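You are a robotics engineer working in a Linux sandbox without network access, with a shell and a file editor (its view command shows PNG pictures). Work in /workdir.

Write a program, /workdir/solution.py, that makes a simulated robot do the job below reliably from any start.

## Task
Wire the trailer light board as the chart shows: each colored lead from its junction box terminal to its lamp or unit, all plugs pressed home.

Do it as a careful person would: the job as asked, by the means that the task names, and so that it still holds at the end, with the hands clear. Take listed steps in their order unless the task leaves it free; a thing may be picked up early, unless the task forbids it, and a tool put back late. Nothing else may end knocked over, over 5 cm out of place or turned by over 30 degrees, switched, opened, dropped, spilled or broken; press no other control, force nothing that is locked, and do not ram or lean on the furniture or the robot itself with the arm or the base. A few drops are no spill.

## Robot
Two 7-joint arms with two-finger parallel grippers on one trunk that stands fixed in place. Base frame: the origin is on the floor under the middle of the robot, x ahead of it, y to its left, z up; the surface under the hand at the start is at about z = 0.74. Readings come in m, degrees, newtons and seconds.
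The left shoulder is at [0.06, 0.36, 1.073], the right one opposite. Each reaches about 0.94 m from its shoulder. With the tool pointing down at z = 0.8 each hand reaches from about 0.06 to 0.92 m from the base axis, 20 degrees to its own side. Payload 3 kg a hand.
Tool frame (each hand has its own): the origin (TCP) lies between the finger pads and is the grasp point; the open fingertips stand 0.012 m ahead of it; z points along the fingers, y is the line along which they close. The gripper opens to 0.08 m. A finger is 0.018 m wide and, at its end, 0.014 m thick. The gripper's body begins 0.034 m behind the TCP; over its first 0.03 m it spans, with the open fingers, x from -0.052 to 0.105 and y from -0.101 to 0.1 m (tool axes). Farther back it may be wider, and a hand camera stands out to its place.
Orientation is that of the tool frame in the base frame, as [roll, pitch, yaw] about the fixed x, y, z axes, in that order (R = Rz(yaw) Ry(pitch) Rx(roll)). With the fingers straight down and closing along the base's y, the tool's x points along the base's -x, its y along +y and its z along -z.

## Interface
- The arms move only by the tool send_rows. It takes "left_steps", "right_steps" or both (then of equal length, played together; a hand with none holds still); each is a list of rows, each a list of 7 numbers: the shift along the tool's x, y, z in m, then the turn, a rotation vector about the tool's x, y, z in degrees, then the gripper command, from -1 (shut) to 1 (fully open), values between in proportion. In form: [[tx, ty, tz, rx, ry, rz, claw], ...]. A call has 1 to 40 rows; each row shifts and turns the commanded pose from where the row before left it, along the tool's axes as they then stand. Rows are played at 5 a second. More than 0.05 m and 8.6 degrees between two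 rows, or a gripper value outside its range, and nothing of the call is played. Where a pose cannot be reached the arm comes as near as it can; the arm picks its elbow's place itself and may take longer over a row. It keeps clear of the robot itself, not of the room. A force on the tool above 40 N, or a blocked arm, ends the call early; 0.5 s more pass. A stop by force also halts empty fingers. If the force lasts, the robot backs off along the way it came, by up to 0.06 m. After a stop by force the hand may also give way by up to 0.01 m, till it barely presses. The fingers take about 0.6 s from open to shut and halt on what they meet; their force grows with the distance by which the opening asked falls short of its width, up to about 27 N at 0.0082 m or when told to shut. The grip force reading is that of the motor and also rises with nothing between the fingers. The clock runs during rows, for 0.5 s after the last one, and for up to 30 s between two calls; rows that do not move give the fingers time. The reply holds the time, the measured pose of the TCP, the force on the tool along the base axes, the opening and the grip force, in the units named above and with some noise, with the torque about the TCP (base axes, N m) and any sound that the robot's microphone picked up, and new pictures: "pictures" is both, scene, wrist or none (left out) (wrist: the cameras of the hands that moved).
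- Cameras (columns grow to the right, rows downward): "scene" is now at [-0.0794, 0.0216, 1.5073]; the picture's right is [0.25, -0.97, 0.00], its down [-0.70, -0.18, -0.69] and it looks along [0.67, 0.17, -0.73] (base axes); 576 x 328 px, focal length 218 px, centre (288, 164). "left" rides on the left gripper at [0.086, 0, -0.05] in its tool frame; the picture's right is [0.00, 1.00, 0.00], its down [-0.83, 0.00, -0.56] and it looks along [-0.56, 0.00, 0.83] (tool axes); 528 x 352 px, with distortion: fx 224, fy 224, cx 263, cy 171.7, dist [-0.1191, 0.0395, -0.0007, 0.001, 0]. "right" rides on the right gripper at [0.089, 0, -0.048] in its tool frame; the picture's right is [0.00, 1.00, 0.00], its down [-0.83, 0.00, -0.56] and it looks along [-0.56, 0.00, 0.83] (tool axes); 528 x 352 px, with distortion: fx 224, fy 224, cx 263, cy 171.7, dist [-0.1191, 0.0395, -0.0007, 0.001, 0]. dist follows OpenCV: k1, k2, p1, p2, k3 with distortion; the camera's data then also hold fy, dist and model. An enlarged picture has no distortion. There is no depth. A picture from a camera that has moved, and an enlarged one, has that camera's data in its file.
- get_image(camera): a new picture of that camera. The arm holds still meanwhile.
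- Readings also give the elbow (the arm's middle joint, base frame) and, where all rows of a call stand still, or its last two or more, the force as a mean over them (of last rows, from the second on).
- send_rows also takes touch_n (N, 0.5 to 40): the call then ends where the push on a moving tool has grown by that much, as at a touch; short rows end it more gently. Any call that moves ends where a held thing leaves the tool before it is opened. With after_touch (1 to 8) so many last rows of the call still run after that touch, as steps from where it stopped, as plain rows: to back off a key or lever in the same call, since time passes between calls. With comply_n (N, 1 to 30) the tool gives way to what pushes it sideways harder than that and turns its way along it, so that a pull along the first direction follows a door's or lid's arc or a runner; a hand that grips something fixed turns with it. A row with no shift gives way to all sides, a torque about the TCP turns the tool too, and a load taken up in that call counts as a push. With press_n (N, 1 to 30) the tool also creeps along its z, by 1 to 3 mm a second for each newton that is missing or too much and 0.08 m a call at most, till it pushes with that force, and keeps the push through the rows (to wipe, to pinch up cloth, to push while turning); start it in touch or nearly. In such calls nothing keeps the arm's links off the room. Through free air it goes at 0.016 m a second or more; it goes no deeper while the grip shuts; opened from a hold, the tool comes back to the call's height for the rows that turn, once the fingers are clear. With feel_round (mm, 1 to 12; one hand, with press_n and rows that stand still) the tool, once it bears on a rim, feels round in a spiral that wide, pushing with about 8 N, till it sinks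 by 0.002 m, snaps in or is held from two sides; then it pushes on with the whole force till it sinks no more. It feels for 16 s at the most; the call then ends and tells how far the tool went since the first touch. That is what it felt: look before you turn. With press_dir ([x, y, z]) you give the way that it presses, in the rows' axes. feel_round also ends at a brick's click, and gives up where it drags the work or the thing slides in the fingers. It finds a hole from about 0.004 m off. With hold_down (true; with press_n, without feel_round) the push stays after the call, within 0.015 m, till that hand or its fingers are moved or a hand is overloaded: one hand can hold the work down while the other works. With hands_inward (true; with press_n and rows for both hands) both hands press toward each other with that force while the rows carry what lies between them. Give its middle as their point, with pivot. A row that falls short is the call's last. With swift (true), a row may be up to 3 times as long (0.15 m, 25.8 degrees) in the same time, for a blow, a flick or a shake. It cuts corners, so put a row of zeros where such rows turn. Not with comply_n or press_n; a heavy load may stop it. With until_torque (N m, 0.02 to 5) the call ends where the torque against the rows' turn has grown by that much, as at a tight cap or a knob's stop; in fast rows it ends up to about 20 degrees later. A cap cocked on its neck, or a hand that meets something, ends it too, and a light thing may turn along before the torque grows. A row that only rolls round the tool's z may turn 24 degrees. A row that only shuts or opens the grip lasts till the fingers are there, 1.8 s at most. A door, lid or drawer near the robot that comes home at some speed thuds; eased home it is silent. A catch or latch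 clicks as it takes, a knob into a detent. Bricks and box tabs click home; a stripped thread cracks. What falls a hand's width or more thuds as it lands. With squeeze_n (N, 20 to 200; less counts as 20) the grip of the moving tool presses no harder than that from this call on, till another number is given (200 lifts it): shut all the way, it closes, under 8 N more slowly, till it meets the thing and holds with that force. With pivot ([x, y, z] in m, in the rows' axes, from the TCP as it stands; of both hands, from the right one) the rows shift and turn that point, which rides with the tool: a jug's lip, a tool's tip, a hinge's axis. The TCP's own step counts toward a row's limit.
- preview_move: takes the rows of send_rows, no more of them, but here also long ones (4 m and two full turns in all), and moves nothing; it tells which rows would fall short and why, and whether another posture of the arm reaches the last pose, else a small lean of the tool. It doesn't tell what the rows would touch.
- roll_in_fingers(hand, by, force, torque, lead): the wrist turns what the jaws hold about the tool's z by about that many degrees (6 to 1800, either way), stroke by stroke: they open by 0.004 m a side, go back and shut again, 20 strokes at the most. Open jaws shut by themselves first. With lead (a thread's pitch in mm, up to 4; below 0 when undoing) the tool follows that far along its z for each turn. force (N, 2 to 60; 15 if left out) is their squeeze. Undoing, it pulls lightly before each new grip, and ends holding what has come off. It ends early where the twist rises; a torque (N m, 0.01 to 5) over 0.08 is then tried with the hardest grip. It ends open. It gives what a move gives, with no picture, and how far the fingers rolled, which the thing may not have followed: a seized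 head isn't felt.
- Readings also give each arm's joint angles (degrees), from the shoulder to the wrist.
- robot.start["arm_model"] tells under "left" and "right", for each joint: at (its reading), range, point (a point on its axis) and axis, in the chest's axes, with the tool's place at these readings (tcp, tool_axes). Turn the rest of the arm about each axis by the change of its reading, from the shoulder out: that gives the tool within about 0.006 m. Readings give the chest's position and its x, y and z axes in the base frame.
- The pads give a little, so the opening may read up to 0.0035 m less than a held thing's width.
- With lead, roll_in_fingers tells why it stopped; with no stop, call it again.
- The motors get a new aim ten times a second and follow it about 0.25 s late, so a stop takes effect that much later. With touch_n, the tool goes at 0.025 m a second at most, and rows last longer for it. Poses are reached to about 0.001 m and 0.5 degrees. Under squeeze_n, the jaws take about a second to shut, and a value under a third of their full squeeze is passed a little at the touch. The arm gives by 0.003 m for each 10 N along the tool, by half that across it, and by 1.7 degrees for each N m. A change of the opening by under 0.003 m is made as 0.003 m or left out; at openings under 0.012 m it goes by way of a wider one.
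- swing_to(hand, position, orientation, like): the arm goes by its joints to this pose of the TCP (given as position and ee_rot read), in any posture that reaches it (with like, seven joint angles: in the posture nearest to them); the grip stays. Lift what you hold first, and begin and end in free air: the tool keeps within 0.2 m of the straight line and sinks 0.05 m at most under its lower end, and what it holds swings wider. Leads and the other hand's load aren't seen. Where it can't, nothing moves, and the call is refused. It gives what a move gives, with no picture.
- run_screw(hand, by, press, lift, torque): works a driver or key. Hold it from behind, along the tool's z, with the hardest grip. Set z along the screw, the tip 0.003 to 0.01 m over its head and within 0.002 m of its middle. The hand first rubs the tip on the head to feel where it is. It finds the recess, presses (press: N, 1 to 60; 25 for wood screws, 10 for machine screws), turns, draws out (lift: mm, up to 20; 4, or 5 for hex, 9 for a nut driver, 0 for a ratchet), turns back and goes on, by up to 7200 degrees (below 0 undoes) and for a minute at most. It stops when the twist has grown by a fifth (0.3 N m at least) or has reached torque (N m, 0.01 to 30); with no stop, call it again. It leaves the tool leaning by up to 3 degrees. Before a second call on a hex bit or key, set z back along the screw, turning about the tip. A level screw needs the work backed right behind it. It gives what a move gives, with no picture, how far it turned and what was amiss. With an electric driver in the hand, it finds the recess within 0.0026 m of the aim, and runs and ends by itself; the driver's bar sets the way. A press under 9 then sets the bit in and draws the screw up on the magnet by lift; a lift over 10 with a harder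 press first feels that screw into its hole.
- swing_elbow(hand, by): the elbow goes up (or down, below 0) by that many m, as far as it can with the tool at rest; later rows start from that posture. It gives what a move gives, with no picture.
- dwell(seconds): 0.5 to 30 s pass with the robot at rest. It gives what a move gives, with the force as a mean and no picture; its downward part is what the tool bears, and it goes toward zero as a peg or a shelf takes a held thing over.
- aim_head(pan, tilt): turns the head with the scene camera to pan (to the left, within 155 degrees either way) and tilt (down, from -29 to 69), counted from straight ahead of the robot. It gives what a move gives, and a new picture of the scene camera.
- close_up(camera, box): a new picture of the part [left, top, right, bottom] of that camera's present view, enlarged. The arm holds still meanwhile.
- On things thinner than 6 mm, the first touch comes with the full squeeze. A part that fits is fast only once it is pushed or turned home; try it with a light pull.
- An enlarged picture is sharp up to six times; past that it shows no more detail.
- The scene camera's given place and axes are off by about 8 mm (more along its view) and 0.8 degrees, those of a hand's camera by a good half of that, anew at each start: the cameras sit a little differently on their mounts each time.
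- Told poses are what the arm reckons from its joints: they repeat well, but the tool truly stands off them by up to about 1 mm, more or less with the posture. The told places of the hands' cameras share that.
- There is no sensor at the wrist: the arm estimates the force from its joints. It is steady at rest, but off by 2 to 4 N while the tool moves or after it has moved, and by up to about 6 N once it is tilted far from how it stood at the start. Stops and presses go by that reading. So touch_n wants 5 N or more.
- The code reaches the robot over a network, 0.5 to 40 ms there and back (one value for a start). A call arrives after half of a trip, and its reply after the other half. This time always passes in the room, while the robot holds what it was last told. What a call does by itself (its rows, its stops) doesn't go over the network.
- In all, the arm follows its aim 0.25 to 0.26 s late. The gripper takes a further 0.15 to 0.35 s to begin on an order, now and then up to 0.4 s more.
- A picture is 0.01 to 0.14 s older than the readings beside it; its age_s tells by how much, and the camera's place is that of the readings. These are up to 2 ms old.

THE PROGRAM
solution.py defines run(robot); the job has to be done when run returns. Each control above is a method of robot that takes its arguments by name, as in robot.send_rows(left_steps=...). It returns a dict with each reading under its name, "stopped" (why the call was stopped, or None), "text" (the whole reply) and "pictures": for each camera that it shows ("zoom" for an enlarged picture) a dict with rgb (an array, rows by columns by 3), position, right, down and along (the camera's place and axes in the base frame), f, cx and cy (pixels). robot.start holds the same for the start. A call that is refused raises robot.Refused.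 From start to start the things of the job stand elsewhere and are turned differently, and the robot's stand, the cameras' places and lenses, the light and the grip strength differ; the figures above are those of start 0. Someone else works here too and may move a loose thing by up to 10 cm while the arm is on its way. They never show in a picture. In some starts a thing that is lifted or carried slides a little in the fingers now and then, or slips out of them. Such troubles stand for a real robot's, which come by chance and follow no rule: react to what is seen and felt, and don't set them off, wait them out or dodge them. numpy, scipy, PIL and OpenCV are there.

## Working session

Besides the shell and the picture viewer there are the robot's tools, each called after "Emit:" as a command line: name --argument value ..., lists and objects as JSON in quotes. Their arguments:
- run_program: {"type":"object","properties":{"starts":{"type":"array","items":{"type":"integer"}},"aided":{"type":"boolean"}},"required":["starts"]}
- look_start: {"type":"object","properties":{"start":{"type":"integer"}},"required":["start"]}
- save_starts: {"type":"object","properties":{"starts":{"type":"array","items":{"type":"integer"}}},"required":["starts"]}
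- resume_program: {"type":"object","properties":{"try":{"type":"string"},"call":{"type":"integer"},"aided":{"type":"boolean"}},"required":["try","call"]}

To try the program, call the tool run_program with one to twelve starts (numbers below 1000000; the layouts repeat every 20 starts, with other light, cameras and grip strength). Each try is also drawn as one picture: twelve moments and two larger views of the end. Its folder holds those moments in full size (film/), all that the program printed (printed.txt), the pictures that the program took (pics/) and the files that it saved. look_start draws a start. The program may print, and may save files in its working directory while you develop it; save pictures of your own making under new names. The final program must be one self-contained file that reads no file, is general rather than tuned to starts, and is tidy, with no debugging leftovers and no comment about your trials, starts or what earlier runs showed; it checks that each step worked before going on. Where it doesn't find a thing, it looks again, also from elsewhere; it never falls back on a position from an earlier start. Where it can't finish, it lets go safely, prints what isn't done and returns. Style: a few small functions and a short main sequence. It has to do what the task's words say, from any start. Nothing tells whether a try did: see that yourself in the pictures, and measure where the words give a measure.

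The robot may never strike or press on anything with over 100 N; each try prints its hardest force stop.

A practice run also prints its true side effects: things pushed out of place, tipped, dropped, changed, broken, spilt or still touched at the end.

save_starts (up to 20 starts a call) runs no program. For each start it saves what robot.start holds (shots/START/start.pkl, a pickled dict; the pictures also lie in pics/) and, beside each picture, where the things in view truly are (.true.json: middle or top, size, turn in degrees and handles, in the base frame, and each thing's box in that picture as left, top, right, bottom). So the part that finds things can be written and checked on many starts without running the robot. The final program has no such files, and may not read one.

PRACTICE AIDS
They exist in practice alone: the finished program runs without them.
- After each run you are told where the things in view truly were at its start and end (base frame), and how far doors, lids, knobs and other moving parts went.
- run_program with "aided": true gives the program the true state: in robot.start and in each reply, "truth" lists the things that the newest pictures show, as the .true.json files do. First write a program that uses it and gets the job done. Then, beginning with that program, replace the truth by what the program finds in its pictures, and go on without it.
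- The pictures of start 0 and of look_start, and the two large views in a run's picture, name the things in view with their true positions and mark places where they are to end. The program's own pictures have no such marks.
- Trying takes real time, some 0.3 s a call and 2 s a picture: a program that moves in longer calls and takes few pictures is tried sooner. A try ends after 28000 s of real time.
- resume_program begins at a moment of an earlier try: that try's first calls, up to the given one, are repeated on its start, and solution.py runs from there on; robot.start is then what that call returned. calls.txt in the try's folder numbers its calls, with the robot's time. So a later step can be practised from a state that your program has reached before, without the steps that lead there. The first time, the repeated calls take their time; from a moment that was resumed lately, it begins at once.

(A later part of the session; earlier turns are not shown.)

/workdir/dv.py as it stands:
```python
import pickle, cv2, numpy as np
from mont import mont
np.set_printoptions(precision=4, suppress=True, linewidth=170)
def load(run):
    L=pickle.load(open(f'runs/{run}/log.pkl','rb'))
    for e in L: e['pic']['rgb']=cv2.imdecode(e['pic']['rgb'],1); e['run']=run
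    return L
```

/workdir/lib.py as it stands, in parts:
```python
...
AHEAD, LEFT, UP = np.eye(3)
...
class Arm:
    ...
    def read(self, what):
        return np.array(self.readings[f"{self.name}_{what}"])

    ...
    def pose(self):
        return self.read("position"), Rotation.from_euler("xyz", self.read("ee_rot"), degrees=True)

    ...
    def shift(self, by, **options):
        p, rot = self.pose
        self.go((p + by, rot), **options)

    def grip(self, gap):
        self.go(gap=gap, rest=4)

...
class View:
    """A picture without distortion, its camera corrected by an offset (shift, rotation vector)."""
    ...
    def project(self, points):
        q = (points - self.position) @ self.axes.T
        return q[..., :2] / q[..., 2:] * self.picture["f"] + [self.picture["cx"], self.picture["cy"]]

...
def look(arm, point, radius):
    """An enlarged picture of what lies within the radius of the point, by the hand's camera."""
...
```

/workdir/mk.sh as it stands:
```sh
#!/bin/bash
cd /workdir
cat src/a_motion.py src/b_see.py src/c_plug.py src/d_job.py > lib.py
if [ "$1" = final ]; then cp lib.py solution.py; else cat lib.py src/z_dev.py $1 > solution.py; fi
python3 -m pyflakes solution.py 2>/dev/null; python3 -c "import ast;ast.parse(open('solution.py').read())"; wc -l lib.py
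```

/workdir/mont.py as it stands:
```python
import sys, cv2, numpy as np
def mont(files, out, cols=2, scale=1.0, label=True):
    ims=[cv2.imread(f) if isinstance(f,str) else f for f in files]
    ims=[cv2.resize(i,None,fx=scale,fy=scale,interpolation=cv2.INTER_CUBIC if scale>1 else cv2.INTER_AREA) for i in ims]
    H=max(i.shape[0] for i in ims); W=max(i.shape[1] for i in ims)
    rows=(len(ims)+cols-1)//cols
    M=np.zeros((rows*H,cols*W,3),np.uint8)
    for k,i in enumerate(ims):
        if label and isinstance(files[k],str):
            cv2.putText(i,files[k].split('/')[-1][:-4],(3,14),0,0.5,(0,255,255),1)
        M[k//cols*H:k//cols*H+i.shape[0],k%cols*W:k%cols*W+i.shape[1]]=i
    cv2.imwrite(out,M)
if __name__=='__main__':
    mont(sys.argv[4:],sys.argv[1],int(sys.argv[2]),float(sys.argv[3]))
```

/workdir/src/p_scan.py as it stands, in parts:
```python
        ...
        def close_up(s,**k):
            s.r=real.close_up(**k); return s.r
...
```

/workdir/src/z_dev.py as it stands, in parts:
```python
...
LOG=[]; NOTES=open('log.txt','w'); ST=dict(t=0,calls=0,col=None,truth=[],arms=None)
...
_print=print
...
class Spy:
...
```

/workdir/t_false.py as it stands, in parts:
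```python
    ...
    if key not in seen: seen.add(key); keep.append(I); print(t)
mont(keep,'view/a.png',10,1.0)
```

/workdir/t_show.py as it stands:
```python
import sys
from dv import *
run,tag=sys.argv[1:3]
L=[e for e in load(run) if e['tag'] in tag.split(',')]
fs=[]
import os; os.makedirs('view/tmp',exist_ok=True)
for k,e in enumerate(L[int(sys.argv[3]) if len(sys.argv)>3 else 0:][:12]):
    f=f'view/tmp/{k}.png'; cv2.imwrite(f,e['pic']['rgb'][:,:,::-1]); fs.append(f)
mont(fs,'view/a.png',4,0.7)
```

Emit:
run_program --starts '[67,68,69,72,76,79,77,75]' --aided true

```text
start 67: the program ran to its end; ended at 3116 s after 1469 calls; force stops 1, the hardest at 43 N; side effects: none; picture: runs/020_start67/film.png
truly, at the start (base frame, m): yellow lead middle [0.64, -0.255, 0.743]; yellow plug middle [0.64, -0.124, 0.747], turned 3.0 degrees; yellow plug middle [0.64, -0.385, 0.747], turned 177.0 degrees; white lead middle [0.472, 0.28, 0.743]; white plug middle [0.465, 0.411, 0.747], turned 3.0 degrees; white plug middle [0.478, 0.15, 0.747], turned -178.0 degrees; blue lead middle [0.492, -0.196, 0.743]; blue plug middle [0.444, -0.075, 0.747], turned 25.0 degrees; blue plug middle [0.541, -0.318, 0.747], turned -161.0 degrees; brown lead middle [0.714, 0.458, 0.743]; brown plug middle [0.693, 0.587, 0.747], turned 10.0 degrees; brown plug middle [0.735, 0.328, 0.747], turned -172.0 degrees; purple lead middle [0.732, -0.296, 0.743]; purple plug middle [0.702, -0.169, 0.747], turned 17.0 degrees; purple plug middle [0.763, -0.423, 0.747], turned -170.0 degrees; green lead middle [0.613, 0.456, 0.743]
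truly, at the end (base frame, m): yellow lead middle [0.702, 0.227, 0.831]; yellow plug middle [0.729, 0.204, 0.797], turned 121.0 degrees; yellow plug middle [0.655, 0.186, 0.797], turned -169.0 degrees; white lead middle [0.672, 0.132, 0.806]; white plug middle [0.622, 0.042, 0.795], turned 86.0 degrees; white plug middle [0.664, 0.172, 0.789], turned 140.0 degrees; blue lead middle [0.321, -0.274, 0.748]; blue plug middle [0.32, -0.144, 0.747], turned -13.0 degrees; blue plug middle [0.351, -0.4, 0.747], turned -150.0 degrees; brown lead middle [0.702, 0.109, 0.822]; brown plug middle [0.73, 0.104, 0.797], turned 140.0 degrees; brown plug middle [0.655, 0.06, 0.797], turned -176.0 degrees; purple lead middle [0.633, -0.003, 0.842]; purple plug middle [0.575, 0.004, 0.797], turned 116.0 degrees; purple plug middle [0.655, 0.018, 0.797], turned 177.0 degrees; green lead middle [0.393, -0.171, 0.75]
103 #51 INJECT drop top right
106 #53 slipped
624 #311 INJECT pop
670 #332 POP
670 #332 a move was stopped: stopped in row 2 (left hand): the force on the tool passed its limit at 43 N (the readings are from after the stop); the commanded pose is now the measured one
713 #351 POP
838 #404 the left hand fell short of its place
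961 #456 the free green plug lies askew
1085 #507 the free green plug lies askew
1208 #558 the green plug is not where it was expected
1334 #609 the green plug is not where it was expected
1497 #682 the green plug has moved
1596 #728 the green plug is not where it was expected
1999 #925 INJECT slide [1.5 0.  1.3] -2.8 deg
2243 #1052 INJECT drop after1 right
2258 #1059 the plug was not taken over
2308 #1079 POP
2499 #1166 the green plug is not where it was expected
2570 #1202 the green plug has moved
2689 #1270 the green plug has moved
2737 #1301 the green plug has moved
2830 #1347 the green plug is not where it was expected
2949 #1398 the green plug is not where it was expected
3068 #1449 the green plug is not where it was expected
3116 #1468 Not wired: green, white, blue
3116 #1468 br:l gr:r ye:l pu:l +++++++++ cpu 329

start 68: the program ran to its end; ended at 3111 s after 1518 calls; force stops 0; side effects: none; picture: runs/020_start68/film.png
truly, at the start (base frame, m): yellow lead middle [0.686, -0.285, 0.743]; yellow plug middle [0.729, -0.162, 0.747], turned -16.0 degrees; yellow plug middle [0.644, -0.409, 0.747], turned 158.0 degrees; white lead middle [0.555, 0.444, 0.743]; white plug middle [0.542, 0.574, 0.747], turned 6.0 degrees; white plug middle [0.568, 0.314, 0.747], turned -175.0 degrees; blue lead middle [0.495, -0.21, 0.743]; blue plug middle [0.457, -0.085, 0.747], turned 20.0 degrees; blue plug middle [0.532, -0.336, 0.747], turned -166.0 degrees; brown lead middle [0.683, 0.425, 0.743]; brown plug middle [0.68, 0.555, 0.747], turned 2.0 degrees; brown plug middle [0.686, 0.294, 0.747], turned -179.0 degrees; purple lead middle [0.787, -0.269, 0.743]; purple plug middle [0.81, -0.14, 0.747], turned -7.0 degrees; purple plug middle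 [0.764, -0.398, 0.747], turned 166.0 degrees; green lead middle [0.617, 0.429, 0.743]
truly, at the end (base frame, m): yellow lead middle [0.701, 0.221, 0.822]; yellow plug middle [0.73, 0.204, 0.797], turned 139.0 degrees; yellow plug middle [0.655, 0.186, 0.798], turned -82.0 degrees; white lead middle [0.637, 0.111, 0.839]; white plug middle [0.577, 0.104, 0.797], turned 136.0 degrees; white plug middle [0.655, 0.143, 0.798], turned -173.0 degrees; blue lead middle [0.621, 0.156, 0.836]; blue plug middle [0.576, 0.204, 0.798], turned 116.0 degrees; blue plug middle [0.656, 0.102, 0.797], turned 175.0 degrees; brown lead middle [0.325, 0.12, 0.75]; brown plug middle [0.371, 0.2, 0.747], turned -149.0 degrees; brown plug middle [0.27, 0.11, 0.748], turned 0.0 degrees; purple lead middle [0.637, -0.01, 0.837]; purple plug middle [0.576, 0.004, 0.797], turned 116.0 degrees; purple plug middle [0.656, 0.017, 0.798], turned 172.0 degrees; green lead middle [0.712, -0.039, 0.837]
226 #104 INJECT drop carryG right
230 #106 slipped
445 #198 the right hand fell short of its place
832 #377 the free brown plug lies askew
1124 #511 INJECT drop lay left
1127 #513 slipped
1592 #743 INJECT slide [-2.3  0.   0.3] 1.2 deg
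1799 #853 the brown plug is not where it was expected
1985 #941 the free brown plug lies askew
2103 #992 the brown plug is not where it was expected
2364 #1122 INJECT pop
2408 #1142 POP
2466 #1174 POP
2566 #1230 the brown plug is not where it was expected
2745 #1318 the brown plug is not where it was expected
2815 #1355 a move was stopped: stopped in row 19 (left hand): the force on the tool changed by as much as was asked; the commanded pose now lies on the row's line, as far along as the tool got
3110 #1517 Not wired: brown
3110 #1517 bl:l gr:r ye:l wh:l pu:l ++++++++++++ cpu 266

start 69: the program ran to its end; ended at 3172 s after 1637 calls; force stops 0; side effects: none; picture: runs/020_start69/film.png
truly, at the start (base frame, m): yellow lead middle [0.641, -0.195, 0.743]; yellow plug middle [0.647, -0.064, 0.747], turned 1.0 degrees; yellow plug middle [0.636, -0.326, 0.747], turned 174.0 degrees; white lead middle [0.5, 0.356, 0.743]; white plug middle [0.53, 0.483, 0.747], turned -13.0 degrees; white plug middle [0.47, 0.228, 0.747], turned 166.0 degrees; blue lead middle [0.495, -0.084, 0.743]; blue plug middle [0.487, 0.046, 0.747], turned 7.0 degrees; blue plug middle [0.504, -0.215, 0.747], turned -179.0 degrees; brown lead middle [0.763, 0.472, 0.743]; brown plug middle [0.796, 0.598, 0.747], turned -14.0 degrees; brown plug middle [0.728, 0.346, 0.747], turned 164.0 degrees; purple lead middle [0.726, -0.198, 0.743]; purple plug middle [0.716, -0.068, 0.747], turned 7.0 degrees; purple plug middle [0.736, -0.329, 0.747], turned -179.0 degrees; green lead middle [0.566, 0.498, 0.743]
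truly, at the end (base frame, m): yellow lead middle [0.701, 0.271, 0.834]; yellow plug middle [0.73, 0.254, 0.798], turned -98.0 degrees; yellow plug middle [0.655, 0.235, 0.797], turned 59.0 degrees; white lead middle [0.633, 0.162, 0.819]; white plug middle [0.576, 0.154, 0.797], turned 147.0 degrees; white plug middle [0.655, 0.193, 0.796], turned -179.0 degrees; blue lead middle [0.626, 0.135, 0.792]; blue plug middle [0.608, 0.107, 0.765], turned -163.0 degrees; blue plug middle [0.65, 0.179, 0.789], turned -129.0 degrees; brown lead middle [0.713, 0.133, 0.819]; brown plug middle [0.73, 0.154, 0.797], turned 90.0 degrees; brown plug middle [0.655, 0.109, 0.796], turned 123.0 degrees; purple lead middle [0.632, 0.044, 0.843]; purple plug middle [0.575, 0.054, 0.797], turned 122.0 degrees; purple plug middle [0.655, 0.067, 0.797], turned 174.0 degrees; green lead middle [0.711, 0.011, 0.841]
231 #105 INJECT drop carryI left
234 #107 slipped
493 #237 INJECT drop hoist left
496 #239 slipped
995 #495 INJECT drop top right
998 #497 slipped
1478 #753 INJECT drop lay left
1482 #755 slipped
1777 #946 the plug did not go home in BRAKE
1832 #966 came out: {'BRAKE'}
1898 #998 the free blue plug lies askew
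2497 #1311 the right hand fell short of its place
2618 #1366 the right hand fell short of its place
3007 #1566 the free blue plug lies askew
3124 #1617 the blue plug is not where it was expected
3172 #1636 Not wired: blue
3172 #1636 br:l wh:l gr:r ye:l pu:l ++++++++++--------- cpu 224

start 72: the program ran to its end; ended at 3169 s after 1629 calls; force stops 1, the hardest at 65 N; side effects: none; picture: runs/020_start72/film.png
truly, at the start (base frame, m): yellow lead middle [0.643, -0.264, 0.743]; yellow plug middle [0.649, -0.133, 0.747], turned 0.0 degrees; yellow plug middle [0.637, -0.394, 0.747], turned 174.0 degrees; white lead middle [0.471, 0.394, 0.743]; white plug middle [0.427, 0.517, 0.747], turned 21.0 degrees; white plug middle [0.516, 0.271, 0.747], turned -161.0 degrees; blue lead middle [0.591, -0.284, 0.743]; blue plug middle [0.587, -0.154, 0.747], turned 5.0 degrees; blue plug middle [0.596, -0.415, 0.747], turned 179.0 degrees; brown lead middle [0.726, 0.423, 0.743]; brown plug middle [0.717, 0.553, 0.747], turned 5.0 degrees; brown plug middle [0.735, 0.293, 0.747], turned -177.0 degrees; purple lead middle [0.7, -0.253, 0.743]; purple plug middle [0.726, -0.125, 0.747], turned -8.0 degrees; purple plug middle [0.674, -0.381, 0.747], turned 165.0 degrees; green lead middle [0.531, 0.427, 0.743]
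truly, at the end (base frame, m): yellow lead middle [0.302, 0.269, 0.763]; yellow plug middle [0.319, 0.221, 0.747], turned 110.0 degrees; yellow plug middle [0.329, 0.339, 0.747], turned -76.0 degrees; white lead middle [0.635, 0.112, 0.822]; white plug middle [0.576, 0.104, 0.798], turned 135.0 degrees; white plug middle [0.656, 0.143, 0.798], turned -176.0 degrees; blue lead middle [0.619, 0.145, 0.826]; blue plug middle [0.655, 0.102, 0.798], turned -44.0 degrees; blue plug middle [0.575, 0.204, 0.797], turned -171.0 degrees; brown lead middle [0.591, 0.091, 0.84]; brown plug middle [0.56, 0.032, 0.795], turned -15.0 degrees; brown plug middle [0.608, 0.105, 0.767], turned 150.0 degrees; purple lead middle [0.614, -0.004, 0.819]; purple plug middle [0.576, 0.004, 0.797], turned -106.0 degrees; purple plug middle [0.655, 0.017, 0.796], turned -85.0 degrees; green lead middle [0.708, 0.017, 0.834]
199 #96 INJECT drop lay left
203 #98 slipped
566 #263 a move was stopped: stopped in row 19 (left hand): the force on the tool changed by as much as was asked; the commanded pose now lies on the row's line, as far along as the tool got
876 #410 a move was stopped: stopped in row 18 (right hand): the force on the tool changed by as much as was asked; the commanded pose now lies on the row's line, as far along as the tool got
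953 #447 the yellow plug is not where it was expected
1350 #699 the plug did not go home in LEFT LAMP
1387 #717 no plug was gripped in LEFT LAMP
1427 #736 POP
1499 #771 the yellow plug has moved
1549 #802 the yellow plug has moved
1602 #833 the yellow plug has moved
1706 #882 a move was stopped: stopped in row 19 (right hand): the force on the tool changed by as much as was asked; the commanded pose now lies on the row's line, as far along as the tool got
2312 #1189 a move was stopped: stopped in row 19 (right hand): the force on the tool changed by as much as was asked; the commanded pose now lies on the row's line, as far along as the tool got
2431 #1241 the free blue plug lies askew
2619 #1329 the free blue plug lies askew
2738 #1380 the free blue plug lies askew
3006 #1522 the left hand fell short of its place
3077 #1568 a move was stopped: stopped in row 18 (left hand): the force on the tool changed by as much as was asked; the commanded pose now lies on the row's line, as far along as the tool got
3145 #1614 a move was stopped: stopped in row 16 (left hand): the force on the tool changed by as much as was asked; the commanded pose now lies on the row's line, as far along as the tool got
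3169 #1628 Not wired: brown, yellow
3169 #1628 gr:l pu:r wh:l bl:l +++---------++++++ cpu 359

start 76: the program ran to its end; ended at 2654 s after 1293 calls; force stops 1, the hardest at 40 N; side effects: none; picture: runs/020_start76/film.png
truly, at the start (base frame, m): yellow lead middle [0.692, -0.294, 0.743]; yellow plug middle [0.692, -0.164, 0.747], turned 3.0 degrees; yellow plug middle [0.694, -0.425, 0.747], turned 177.0 degrees; white lead middle [0.559, 0.27, 0.743]; white plug middle [0.615, 0.388, 0.747], turned -25.0 degrees; white plug middle [0.502, 0.152, 0.747], turned 154.0 degrees; blue lead middle [0.514, -0.175, 0.743]; blue plug middle [0.527, -0.045, 0.747], turned -2.0 degrees; blue plug middle [0.501, -0.305, 0.747], turned 172.0 degrees; brown lead middle [0.796, 0.374, 0.743]; brown plug middle [0.794, 0.505, 0.747], turned 1.0 degrees; brown plug middle [0.797, 0.243, 0.747], turned 180.0 degrees; purple lead middle [0.812, -0.268, 0.743]; purple plug middle [0.865, -0.148, 0.747], turned -21.0 degrees; purple plug middle [0.759, -0.388, 0.747], turned 153.0 degrees; green lead middle [0.725, 0.398, 0.743]
truly, at the end (base frame, m): yellow lead middle [0.753, 0.175, 0.829]; yellow plug middle [0.78, 0.154, 0.797], turned 123.0 degrees; yellow plug middle [0.705, 0.136, 0.797], turned 178.0 degrees; white lead middle [0.424, -0.077, 0.746]; white plug middle [0.298, -0.107, 0.747], turned -62.0 degrees; white plug middle [0.554, -0.063, 0.747], turned 86.0 degrees; blue lead middle [0.674, 0.055, 0.794]; blue plug middle [0.615, 0.168, 0.789], turned -143.0 degrees; blue plug middle [0.664, -0.025, 0.788], turned -97.0 degrees; brown lead middle [0.71, 0.042, 0.81]; brown plug middle [0.724, 0.008, 0.79], turned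 -99.0 degrees; brown plug middle [0.684, 0.114, 0.789], turned -54.0 degrees; purple lead middle [0.682, -0.055, 0.837]; purple plug middle [0.625, -0.045, 0.797], turned 134.0 degrees; purple plug middle [0.706, -0.033, 0.798], turned 178.0 degrees; green lead middle [0.418, -0.09, 0.752]
171 #88 INJECT drop hoist right
175 #90 slipped
367 #176 a move was stopped: stopped in row 19 (right hand): the force on the tool changed by as much as was asked; the commanded pose now lies on the row's line, as far along as the tool got
605 #287 the green plug has moved
659 #318 the green plug has moved
731 #353 INJECT slide [0.9 0.  1.3] -1.7 deg
764 #367 a move was stopped: stopped in row 19 (left hand): the force on the tool passed its limit at 40 N (the readings are from after the stop); the commanded pose is now the measured one
1538 #738 INJECT pop
1584 #758 POP
1642 #791 POP
1758 #853 a move was stopped: stopped in row 19 (right hand): the force on the tool changed by as much as was asked; the commanded pose now lies on the row's line, as far along as the tool got
1885 #908 a move was stopped: stopped in row 7 (right hand): the force on the tool changed by as much as was asked (hand on the other arm); the commanded pose now lies on the row's line, as far along as the tool got
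2554 #1241 the white plug has moved
2654 #1292 Not wired: brown, green, white, blue
2654 #1292 ye:l pu:l ++++++ cpu 387

start 79: the program ran to its end; ended at 3147 s after 1537 calls; force stops 1, the hardest at 87 N; side effects: none; picture: runs/020_start79/film.png
truly, at the start (base frame, m): yellow lead middle [0.546, -0.246, 0.743]; yellow plug middle [0.562, -0.116, 0.747], turned -4.0 degrees; yellow plug middle [0.531, -0.376, 0.747], turned 170.0 degrees; white lead middle [0.49, 0.425, 0.743]; white plug middle [0.454, 0.55, 0.747], turned 17.0 degrees; white plug middle [0.527, 0.299, 0.747], turned -164.0 degrees; blue lead middle [0.592, -0.265, 0.743]; blue plug middle [0.599, -0.135, 0.747], turned 0.0 degrees; blue plug middle [0.586, -0.396, 0.747], turned 175.0 degrees; brown lead middle [0.783, 0.427, 0.743]; brown plug middle [0.796, 0.557, 0.747], turned -5.0 degrees; brown plug middle [0.77, 0.297, 0.747], turned 173.0 degrees; purple lead middle [0.712, -0.264, 0.743]; purple plug middle [0.687, -0.136, 0.747], turned 14.0 degrees; purple plug middle [0.738, -0.392, 0.747], turned -172.0 degrees; green lead middle [0.702, 0.429, 0.743]
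truly, at the end (base frame, m): yellow lead middle [0.548, 0.148, 0.78]; yellow plug middle [0.551, 0.191, 0.791], turned 120.0 degrees; yellow plug middle [0.484, 0.116, 0.747], turned 42.0 degrees; white lead middle [0.636, 0.111, 0.845]; white plug middle [0.575, 0.104, 0.797], turned 94.0 degrees; white plug middle [0.655, 0.143, 0.798], turned -135.0 degrees; blue lead middle [0.502, 0.13, 0.753]; blue plug middle [0.466, 0.189, 0.747], turned 129.0 degrees; blue plug middle [0.479, 0.083, 0.747], turned -159.0 degrees; brown lead middle [0.702, 0.107, 0.819]; brown plug middle [0.73, 0.104, 0.796], turned 140.0 degrees; brown plug middle [0.655, 0.059, 0.796], turned -174.0 degrees; purple lead middle [0.634, -0.008, 0.846]; purple plug middle [0.577, 0.003, 0.797], turned 114.0 degrees; purple plug middle [0.655, 0.017, 0.797], turned 178.0 degrees; green lead middle [0.71, -0.04, 0.84]
442 #219 INJECT slide [-0.6  0.   3.5] 3.5 deg
656 #324 INJECT drop carryI left
660 #326 slipped
781 #378 the free yellow plug lies askew
935 #448 INJECT slide [-1.9  0.   3.4] 5.0 deg
1263 #626 INJECT drop hoist right
1266 #628 slipped
1366 #677 a move was stopped: stopped in row 18 (right hand): the force on the tool changed by as much as was asked; the commanded pose now lies on the row's line, as far along as the tool got
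1611 #797 the plug was not taken over
1674 #833 a move was stopped: stopped in row 18 (left hand): the force on the tool changed by as much as was asked; the commanded pose now lies on the row's line, as far along as the tool got
1765 #879 the free blue plug lies askew
1951 #967 the free blue plug lies askew
2066 #1018 the blue plug is not where it was expected
2139 #1055 a move was stopped: stopped in row 18 (right hand): the force on the tool changed by as much as was asked; the commanded pose now lies on the row's line, as far along as the tool got
2229 #1103 the blue plug has moved
2299 #1140 the yellow plug has moved
2463 #1223 the blue plug is not where it was expected
2577 #1274 the yellow plug is not where it was expected
2700 #1328 the right hand fell short of its place
2818 #1382 the yellow plug has moved
2936 #1434 the free blue plug lies askew
3049 #1485 the free blue plug lies askew
3124 #1522 a move was stopped: stopped in row 19 (right hand): the force on the tool changed by as much as was asked; the commanded pose now lies on the row's line, as far along as the tool got
3147 #1536 Not wired: yellow, blue
3147 #1536 br:l gr:r pu:l wh:l ++++++++ cpu 263

start 77: the program ran to its end; ended at 2821 s after 1464 calls; force stops 0; side effects: none; picture: runs/020_start77/film.png
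truly, at the start (base frame, m): yellow lead middle [0.737, -0.236, 0.743]; yellow plug middle [0.74, -0.106, 0.747], turned 2.0 degrees; yellow plug middle [0.734, -0.367, 0.747], turned 175.0 degrees; white lead middle [0.614, 0.473, 0.743]; white plug middle [0.66, 0.595, 0.747], turned -20.0 degrees; white plug middle [0.568, 0.35, 0.747], turned 158.0 degrees; blue lead middle [0.666, -0.225, 0.743]; blue plug middle [0.686, -0.096, 0.747], turned -6.0 degrees; blue plug middle [0.646, -0.355, 0.747], turned 169.0 degrees; brown lead middle [0.815, 0.494, 0.743]; brown plug middle [0.792, 0.623, 0.747], turned 11.0 degrees; brown plug middle [0.838, 0.365, 0.747], turned -171.0 degrees; purple lead middle [0.844, -0.212, 0.743]; purple plug middle [0.846, -0.081, 0.747], turned 2.0 degrees; purple plug middle [0.842, -0.343, 0.747], turned 176.0 degrees; green lead middle [0.718, 0.5, 0.743]
truly, at the end (base frame, m): yellow lead middle [0.804, 0.274, 0.828]; yellow plug middle [0.831, 0.254, 0.796], turned 118.0 degrees; yellow plug middle [0.755, 0.236, 0.796], turned 178.0 degrees; white lead middle [0.734, 0.155, 0.822]; white plug middle [0.676, 0.154, 0.797], turned 76.0 degrees; white plug middle [0.755, 0.193, 0.797], turned 118.0 degrees; blue lead middle [0.715, 0.208, 0.85]; blue plug middle [0.675, 0.254, 0.798], turned 123.0 degrees; blue plug middle [0.755, 0.152, 0.798], turned 178.0 degrees; brown lead middle [0.803, 0.155, 0.817]; brown plug middle [0.83, 0.154, 0.797], turned 135.0 degrees; brown plug middle [0.755, 0.11, 0.796], turned -172.0 degrees; purple lead middle [0.475, 0.084, 0.748]; purple plug middle [0.475, 0.207, 0.747], turned -163.0 degrees; purple plug middle [0.421, 0.007, 0.749], turned -106.0 degrees; green lead middle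 [0.801, 0.072, 0.837]
438 #215 INJECT drop top right
441 #217 slipped
743 #371 INJECT slide [-2.9  0.   3.6] 5.2 deg
912 #463 INJECT drop carryG right
915 #465 slipped
1125 #559 INJECT drop carryI left
1128 #561 slipped
2821 #1463 Not wired: purple
2821 #1463 br:l gr:l ye:l wh:l bl:l +++++-+++++ cpu 213

start 75: the program ran to its end; ended at 1711 s after 923 calls; force stops 0; side effects: none; picture: runs/020_start75/film.png
truly, at the start (base frame, m): yellow lead middle [0.516, -0.308, 0.743]; yellow plug middle [0.503, -0.178, 0.747], turned 9.0 degrees; yellow plug middle [0.529, -0.438, 0.747], turned -178.0 degrees; white lead middle [0.485, 0.301, 0.743]; white plug middle [0.513, 0.428, 0.747], turned -12.0 degrees; white plug middle [0.456, 0.173, 0.747], turned 167.0 degrees; blue lead middle [0.492, -0.23, 0.744]; blue plug middle [0.466, -0.102, 0.747], turned 12.0 degrees; blue plug middle [0.515, -0.358, 0.747], turned -159.0 degrees; brown lead middle [0.729, 0.397, 0.743]; brown plug middle [0.711, 0.526, 0.747], turned 9.0 degrees; brown plug middle [0.747, 0.267, 0.747], turned -173.0 degrees; purple lead middle [0.698, -0.305, 0.743]; purple plug middle [0.695, -0.174, 0.747], turned 4.0 degrees; purple plug middle [0.702, -0.435, 0.747], turned 178.0 degrees; green lead middle [0.603, 0.412, 0.743]
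truly, at the end (base frame, m): yellow lead middle [0.701, 0.175, 0.84]; yellow plug middle [0.729, 0.154, 0.797], turned -5.0 degrees; yellow plug middle [0.655, 0.136, 0.797], turned -48.0 degrees; white lead middle [0.623, 0.096, 0.83]; white plug middle [0.655, 0.093, 0.798], turned 9.0 degrees; white plug middle [0.576, 0.055, 0.797], turned 50.0 degrees; blue lead middle [0.614, 0.106, 0.848]; blue plug middle [0.576, 0.154, 0.796], turned 126.0 degrees; blue plug middle [0.655, 0.051, 0.797], turned 175.0 degrees; brown lead middle [0.713, 0.016, 0.829]; brown plug middle [0.655, 0.008, 0.797], turned 77.0 degrees; brown plug middle [0.729, 0.054, 0.797], turned 114.0 degrees; purple lead middle [0.637, -0.014, 0.822]; purple plug middle [0.655, -0.032, 0.796], turned -97.0 degrees; purple plug middle [0.577, -0.045, 0.797], turned -157.0 degrees; green lead middle [0.708, -0.09, 0.839]
200 #106 INJECT pop
247 #126 POP
306 #159 POP
436 #224 INJECT drop carryG left
439 #226 slipped
517 #263 the brown plug has moved
566 #294 the brown plug has moved
848 #449 INJECT drop lay left
852 #451 slipped
915 #485 INJECT drop hoist right
918 #487 slipped
1711 #922 wh:r gr:r ye:l bl:l pu:r br:r ++++---++++++++-++ cpu 141
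```

```bash
cd /workdir
cat > ev.py <<'E'
import sys,re
run=sys.argv[1]; t0,t1=(float(x) for x in (sys.argv[2:4] or (0,1e9)))
for l in open(f'runs/{run}/log.txt'):
    t=float(l.split()[0])
    if not t0<=t<=t1: continue
    if not re.search('=====|seen|SAY|short|! force|hidden {|mend|! send',l): continue
    l=re.sub(r"\('err along/across/z', array\(",'',l.strip()); l=re.sub(r"\), 'ang (\S+) tilt (\d+)'\)",r' t\2',l)
    l=re.sub(r'(\d)\.\d?(?=[ ,\]])',r'\1',l); l=re.sub(r' +',' ',l).replace('[ ','[').replace(' ]',']').replace(',','')
    l=l.replace('a move was stopped: stopped in','STOP').replace('the force on the tool ','').replace('changed by as much as was asked','touch').replace('; the commanded','|').split('|')[0].replace('(the readings are from after the stop)','')
    if '! send' in l and 'stopped in' in l: continue
    print(l[:150])
E
python3 ev.py 020_start67 0 1600
```

```text
62 #44 ===== blue right [-107 -421 -35] flip 1 lean 0 direct
83 #47 seen near [541 -316 747] dir -68 [-1  0 0] t90
103 #51 SAY INJECT drop top right
104 #52 ! send_rows None ['heard: thud']
106 #53 SAY slipped
140 #80 ===== brown left [34 529 -35] flip 1 lean 0 relay
159 #83 seen near [693 590 746] dir 102 [2 -1 -0] t90
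222 #117 ===== brown right [-286 -160 -35] flip 1 lean 0 direct
244 #120 seen near [367 -56 747] dir -89 [-1  0 0] t90
290 #135 seen laid [446 65 747] dir -109 [-1 0 -0] t87
292 #137 seen near [446 65 747] dir -108 [-0 1 -0] t87
400 #208 ===== green left [-25 221 -35] flip -1 lean 0 relay
418 #211 seen near [626 326 746] dir -83
479 #245 ===== green left [-317 -6 -33] flip 1 lean 0 direct
498 #248 seen near [342 51 747] dir 106
542 #263 seen laid [445 -66 746] dir 106
544 #265 seen near [445 -66 746] dir 107
624 #311 SAY INJECT pop
650 #326 mend
669 #331 ! force left [-0 0 -19] [726 5 839]
670 #332 SAY POP
670 #332 ! short left [1 0 10] [14 50 18 82 -30 41 46]
670 #332 TROUBLE in mend STOP row 2 (left hand): passed its limit at 43 N 
670 #332 SAY STOP row 2 (left hand): passed its limit at 43 N 
694 #346 mend
713 #351 SAY POP
713 #351 ! send_rows None ['heard: pop']
768 #383 ===== green left [-273 -120 -33] flip 1 lean 0 direct
788 #386 seen near [357 -55 747] dir 29
834 #401 seen laid [410 -80 746] dir 161
836 #402 ! send_rows None ['left hand out of reach approached as far as the arm can: row 8 (row 8: the arm would meet the other arm; short by 0.011 m 
836 #402 ! short left [3 38 27] [23 18 25 132 -14 32 13]
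836 #403 seen near [410 -80 746] dir 163
838 #404 ! send_rows None ['left hand out of reach approached as far as the arm can: row 2 (row 2: the arm would meet the other arm; short by 0.005 m 
838 #404 ! short left [4 37 106] [23 18 25 132 -14 32 14]
838 #404 TROUBLE in pick the left hand fell short of its place
838 #404 TROUBLE in take_free_end the left hand fell short of its place
838 #404 SAY the left hand fell short of its place
840 #406 ! send_rows None ['left hand out of reach approached as far as the arm can: row 1 (row 1: the arm would meet the other arm; short by 0.017 m 
840 #406 ! short left [14 -14 -100] [23 18 25 132 -14 32 14]
870 #415 ! send_rows None ['heard: thud']
897 #438 ===== green right [-248 -439 -35] flip 1 lean 0 direct
913 #441 seen near [435 -363 747] dir 171
944 #449 ! force right [1 5 -9] [399 -58 1019]
961 #456 seen laid [353 97 747] dir 172
961 #456 SAY the free green plug lies askew
1022 #489 ===== green left [-322 19 -35] flip 1 lean 0 direct
1038 #492 seen near [348 104 746] dir -173
1085 #507 seen laid [380 -128 746] dir -76
1085 #507 SAY the free green plug lies askew
1146 #540 ===== green right [-277 -308 -35] flip 1 lean 0 direct
1161 #543 seen near [403 -222 747] dir -167
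1208 #558 SAY the green plug is not where it was expected
1269 #591 ===== green left [-264 100 -35] flip 1 lean 0 direct
1287 #594 seen near [376 162 746] dir 57
1334 #609 SAY the green plug is not where it was expected
1394 #642 ===== green right [60 -487 -35] flip -1 lean 0 relay
1412 #645 seen near [743 -433 747] dir 157
1478 #679 ===== green left [-243 34 -33] flip 1 lean 0 direct
1497 #682 seen near [387 97 747] dir -151
1497 #682 SAY the green plug has moved
1532 #710 ===== green left [-292 73 -35] flip 1 lean 0 direct
1548 #713 seen near [379 169 746] dir -141
1596 #728 SAY the green plug is not where it was expected
```

```bash
cd /workdir; cat > t_pics.py <<'E'
import sys
from dv import *
# usage: RUN:t[:tag] ...
ims=[]; C={}
for a in sys.argv[1:]:
    run,t,*tag=a.split(':'); run=run if '_' in run else '020_start'+run
    L=C[run]=C.get(run) or load(run)
    e=min([e for e in L if e['tag'] in (tag or ('near','laid'))],key=lambda e:abs(e['t']-float(t)))
    I=e['pic']['rgb'][:,:,::-1].copy(); cv2.putText(I,'%s %s %d'%(run[-2:],e['tag'],e['t']),(4,24),0,0.8,(0,0,255),2); ims.append(I)
mont(ims,'view/a.png',4,0.7)
E
python3 t_pics.py 67:788 67:834 67:913 67:961 67:1038 67:1085 67:1161 67:1208 67:1287 67:1334 67:1412 67:1497
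```

```text
(no output)
```

View /workdir/view/a.png

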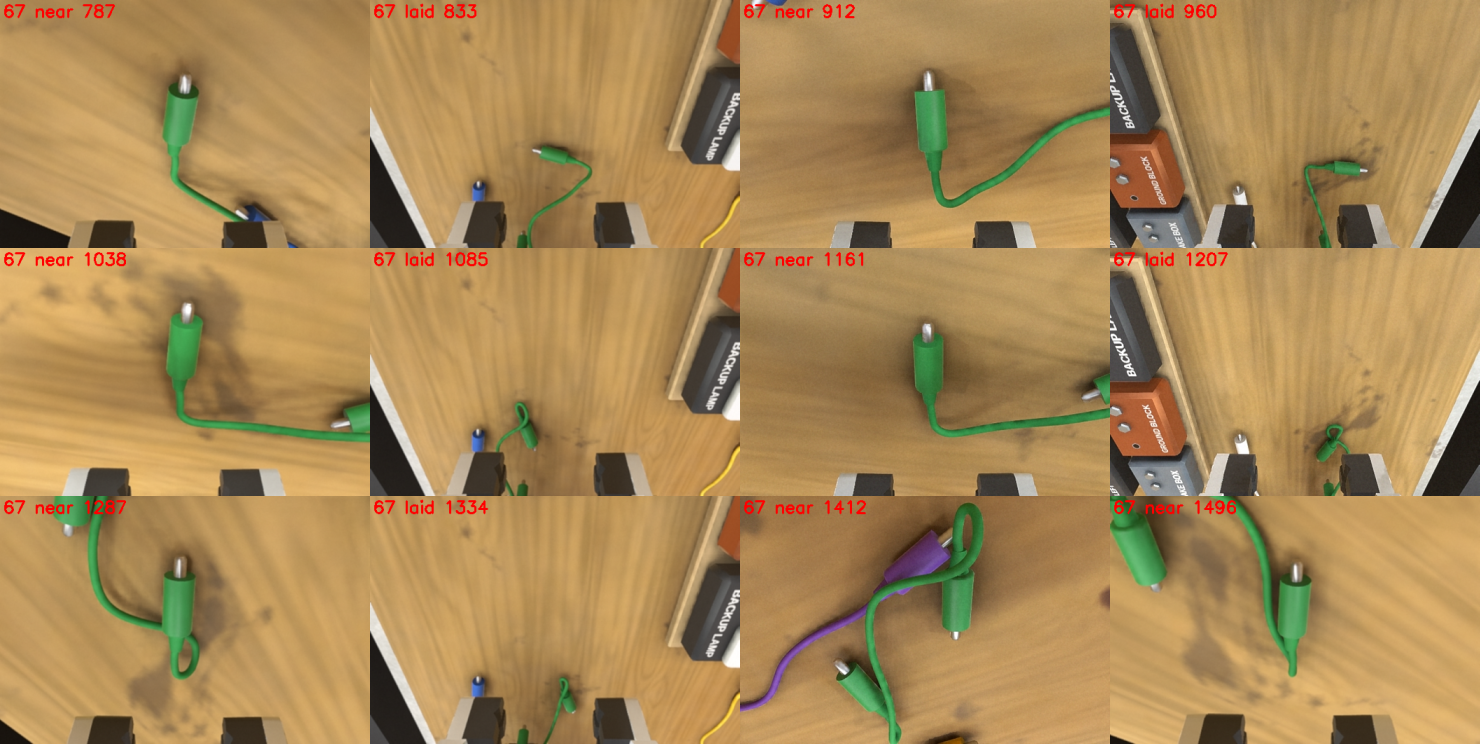

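```bash
cd /workdir; grep -n "limit at" runs/020_start{79,72}/log.txt | cut -c1-170; python3 ev.py 020_start79 656 800;  python3 ev.py 020_start79 1260 1800; echo; python3 ev.py 020_start72 195 1500
```

```text
runs/020_start79/log.txt:196:1628 #803   ! send_rows stopped in row 19 (left hand): the force on the tool passed its limit at 87 N (the readings are from after the stop);
runs/020_start79/log.txt:198:1628 #803   TROUBLE in lay a move was stopped: stopped in row 19 (left hand): the force on the tool passed its limit at 87 N (the readings ar
runs/020_start72/log.txt:231:1977 #1019   ! send_rows stopped in row 19 (left hand): the force on the tool passed its limit at 65 N (the readings are from after the stop)
runs/020_start72/log.txt:233:1977 #1019   TROUBLE in lay a move was stopped: stopped in row 19 (left hand): the force on the tool passed its limit at 65 N (the readings a
656 #324 SAY INJECT drop carryI left
660 #326 SAY slipped
666 #329 ! send_rows None ['heard: thud']
718 #360 ===== yellow right [-280 -310 -35] flip 1 lean 0 direct
734 #363 seen near [381 -204 747] dir -112 [-5 -0 -4] t69
781 #378 seen laid [481 95 747] dir 6 [-1 -0 0] t90
781 #378 SAY the free yellow plug lies askew
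1263 #626 SAY INJECT drop hoist right
1264 #627 ! send_rows None ['heard: thud']
1266 #628 SAY slipped
1301 #656 ===== blue right [-73 -559 -35] flip 1 lean 0 direct
1312 #659 seen near [584 -451 747] dir -92 [-1  -0 0] t90
1360 #674 seen laid [433 49 747] dir -99 [-4 -0 -5] t85
1362 #676 seen near [433 49 747] dir -99 [-4  -0 -5] t85
1366 #677 SAY STOP row 18 (right hand): touch
1407 #690 ! send_rows None ['heard: thud']
1428 #711 ===== yellow left [-249 169 -35] flip 1 lean 0 relay
1437 #714 seen near [416 228 746] dir 119 [-1 1  -2] t94
1498 #748 ===== yellow left [-288 146 -35] flip 1 lean 0 relay
1508 #751 seen near [369 199 746] dir 96 [-6 0 -7] t60
1568 #785 ===== blue left [-82 184 -35] flip 1 lean 0 direct
1579 #788 seen near [577 238 746] dir 98 [-7 -0 -13] t39
1607 #795 ! force left [17 1 -2] [405 62 1022]
1607 #795 ! force right [-17 -1 2] [394 40 1035]
1609 #796 ! force left [19 -4 -14] [404 59 1017]
1609 #796 ! force right [-16 7 14] [393 42 1040]
1611 #797 ! force left [17 10 -2] [406 65 1023]
1611 #797 ! force right [-15 -7 0] [395 36 1034]
1611 #797 SAY the plug was not taken over
1628 #803 ! short left [-1 15 8] [9 15 3 163 -32 1 -43]
1660 #829 ===== blue left [-287 -77 -33] flip 1 lean 0 direct
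1669 #832 seen near [383 13 747] dir -144 [0 0 0] t90
1674 #833 SAY STOP row 18 (left hand): touch
1708 #861 ===== blue left [-287 -79 -33] flip 1 lean 0 direct
1717 #864 seen near [383 13 747] dir -144 [0 0 0] t90
1765 #879 seen laid [376 -64 746] dir -14 [-0 -1 -1] t90
1765 #879 SAY the free blue plug lies askew
1798 #889 ! send_rows None ['heard: thud']

199 #96 SAY INJECT drop lay left
203 #98 SAY slipped
253 #131 ===== brown left [-272 172 -35] flip 1 lean 0 relay
273 #134 seen near [365 236 746] dir 49 [-0 0 -0] t90
331 #168 ===== brown left [-273 149 -35] flip 1 lean 0 relay
352 #171 seen near [369 210 746] dir 58 [1 -0 -0] t90
412 #205 ===== brown left [-273 146 -35] flip 1 lean 0 relay
432 #208 seen near [368 206 746] dir 59 [-0 -0 -0] t90
492 #242 ===== green left [-166 493 -35] flip 1 lean 0 direct
513 #245 seen near [496 552 746] dir 106
560 #260 seen laid [445 -61 746] dir 99
562 #262 seen near [444 -61 746] dir 99
566 #263 SAY STOP row 19 (left hand): touch
624 #291 ! send_rows None ['heard: thud thud']
627 #297 ===== green right [-176 -521 -35] flip 1 lean 0 direct
646 #300 seen near [474 -416 747] dir -85
692 #315 seen laid [393 59 747] dir -33
695 #317 seen near [393 59 747] dir -32
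806 #389 ===== yellow right [-21 -499 -35] flip 1 lean 0 direct
822 #392 seen near [636 -392 747] dir -92 [-1 -0 0] t90
870 #407 seen laid [415 53 747] dir -107 [-7  -0 -2] t77
872 #409 seen near [414 48 747] dir -109 [-2 -0 -2] t77
876 #410 SAY STOP row 18 (right hand): touch
929 #436 ! send_rows None ['heard: thud thud']
936 #444 ===== yellow left [149 602 -35] flip -1 lean 7 relay
953 #447 SAY the yellow plug is not where it was expected
986 #475 ===== yellow left [-74 380 -35] flip 1 lean 0 relay
1004 #478 seen near [568 441 746] dir 59 [-0 -0 -0] t90
1034 #486 ! force left [5 11 21] [374 223 766]
1034 #486 ! short left [4 3 8] [5 16 6 160 -45 3 -31]
1039 #488 ! short left [-2 -4 -8] [-16 -10 43 167 20 21 -82]
1068 #512 ===== yellow right [-325 -70 -35] flip 1 lean 0 direct
1085 #515 seen near [354 4 747] dir 170 [-1 0  0] t90
1132 #530 seen laid [395 45 747] dir -103 [-1 -0 0] t90
1134 #532 seen near [395 45 747] dir -103 [-1 -0 0] t90
1211 #579 ! force left [8 -4 -5] [726 205 813]
1211 #579 ! short left [-1 0 -16] [13 39 -0 104 -5 25 17]
1236 #600 ! short left [-0 1 -8] [11 38 1 104 -7 25 19]
1300 #656 ! short left [-2 2 -9] [12 38 1 105 -7 25 19]
1336 #687 ! short left [-0 2 -9] [12 38 0 105 -7 25 19]
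1350 #699 SAY the plug did not go home in LEFT LAMP
1372 #713 mend
1387 #717 TROUBLE in mend no plug was gripped in LEFT LAMP
1387 #717 SAY no plug was gripped in LEFT LAMP
1409 #731 inspect: hidden {'LEFT LAMP'}
1409 #731 mend
1427 #736 SAY POP
1427 #736 ! send_rows None ['heard: pop']
1481 #768 ===== yellow right [-321 39 -35] flip 1 lean 0 direct
1499 #771 seen near [337 151 746] dir 46 [-0 1 -0] t90
1499 #771 SAY the yellow plug has moved
```

```bash
cd /workdir; sed -n 262,292p runs/020_start72/calls.txt | tr '\n' ';'; cat > src/x_see.py <<'E'

def run(robot):
    readings=dict(robot.start); robot=Spy(robot)
    arms=l,r=[Arm(robot,readings,n) for n in ('left','right')]; l.other,r.other=r,l
    def shot():
        p=r.pose[0]
        look(r,p+0.01*UP,0.06,'own')
        pic=robot.close_up(camera='scene',box=[0,0,576,328])['pictures']['zoom']; uv=View(pic).project(p+0.01*UP)
        pic=robot.close_up(camera='scene',box=[int(uv[0]-48),int(uv[1]-27),int(uv[0]+48),int(uv[1]+28)])['pictures']['zoom']
        pic=dict(pic); pic['rgb']=cv2.imencode('.png',np.array(pic['rgb']))[1]; LOG.append(dict(tag='own',pic=pic))
        _print(p*1000,r.read('opening'))
    robot.aim_head(pan=-30,tilt=55)
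    r.gap=0; shot(); r.grip(0.026); shot()
    r.shift(r.pose[1].apply([0.02,0,-0.1]),step=0.02,loose=True); shot()
    r.grip(0.08); shot()
    pickle.dump(LOG,open('log.pkl','wb'))
E
./mk.sh src/x_see.py; grep -n "#26[3-9]\|#27[0-9]" runs/020_start72/log.txt | cut -c1-60
```

```text
262 561.8 s close_up;263 566.5 s send_rows;264 567.9 s send_rows;265 569.6 s send_rows;266 573.1 s send_rows;267 573.9 s swing_to;268 586.1 s send_rows;269 586.8 s send_rows;270 589.1 s send_rows;271 593.2 s send_rows;272 594.9 s send_rows;273 596.7 s send_rows;274 599.9 s send_rows;275 601.7 s swing_to;276 605.0 s send_rows;277 605.0 s close_up;278 607.1 s send_rows;279 607.1 s close_up;280 611.1 s send_rows;281 611.1 s close_up;282 614.8 s send_rows;283 616.7 s swing_to;284 618.6 s send_rows;285 618.6 s close_up;286 618.6 s close_up;287 618.7 s close_up;288 618.7 s close_up;289 620.3 s send_rows;290 621.0 s swing_to;291 623.8 s send_rows;292 623.8 s close_up;703 lib.py
55:566 #263   ! send_rows stopped in row 19 (left hand): the
56:566 #263   TROUBLE in pick a move was stopped: stopped in
57:566 #263   TROUBLE in take_free_end a move was stopped: s
58:566 #263 SAY a move was stopped: stopped in row 19 (left 
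59:566 #263 clear_hands 
60:574 #267 hoist 
61:587 #269 lay 
```

Emit:
resume_program --try "020_start72" --call 271 --aided true

```text
start 72: the program ran to its end; ended at 600 s after 16 calls; force stops 0; side effects: tl green lead is still touched; picture: runs/021_start72/film.png
truly, at the start (base frame, m): yellow lead middle [0.643, -0.264, 0.743]; yellow plug middle [0.649, -0.133, 0.747], turned 0.0 degrees; yellow plug middle [0.637, -0.394, 0.747], turned 174.0 degrees; white lead middle [0.471, 0.394, 0.743]; white plug middle [0.427, 0.517, 0.747], turned 21.0 degrees; white plug middle [0.516, 0.271, 0.747], turned -161.0 degrees; blue lead middle [0.591, -0.284, 0.743]; blue plug middle [0.587, -0.154, 0.747], turned 5.0 degrees; blue plug middle [0.596, -0.415, 0.747], turned 179.0 degrees; brown lead middle [0.726, 0.423, 0.743]; brown plug middle [0.717, 0.553, 0.747], turned 5.0 degrees; brown plug middle [0.735, 0.293, 0.747], turned -177.0 degrees; purple lead middle [0.7, -0.253, 0.743]; purple plug middle [0.726, -0.125, 0.747], turned -8.0 degrees; purple plug middle [0.674, -0.381, 0.747], turned 165.0 degrees; green lead middle [0.531, 0.427, 0.743]
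truly, at the end (base frame, m): yellow lead middle [0.643, -0.264, 0.743]; yellow plug middle [0.649, -0.133, 0.747], turned 0.0 degrees; white lead middle [0.471, 0.394, 0.743]; white plug middle [0.427, 0.517, 0.747], turned 21.0 degrees; white plug middle [0.516, 0.271, 0.747], turned -161.0 degrees; blue lead middle [0.591, -0.284, 0.743]; blue plug middle [0.587, -0.154, 0.747], turned 5.0 degrees; brown lead middle [0.383, 0.096, 0.747]; brown plug middle [0.445, -0.018, 0.747], turned 30.0 degrees; brown plug middle [0.369, 0.202, 0.747], turned 130.0 degrees; purple lead middle [0.7, -0.253, 0.743]; purple plug middle [0.726, -0.125, 0.747], turned -8.0 degrees; green lead middle [0.423, -0.188, 0.849]; green plug middle [0.41, -0.254, 0.855], turned 79.0 degrees; green plug middle [0.421, -0.099, 0.758], turned 67.0 degrees
[ 370.2 -221.3  788.2] 0.0129
[ 370.2 -221.   788.1] 0.0258
[ 370.6 -239.9  888.8] 0.0258
[ 370.6 -239.9  888.6] 0.08
```

```bash
cd /workdir; python3 t_show.py 021_start72 own; python3 -c "
from dv import *
mont([e['pic']['rgb'][:,:,::-1].copy() for e in load('021_start72')],'view/a.png',4,0.8)"
```

```text
(no output)
```

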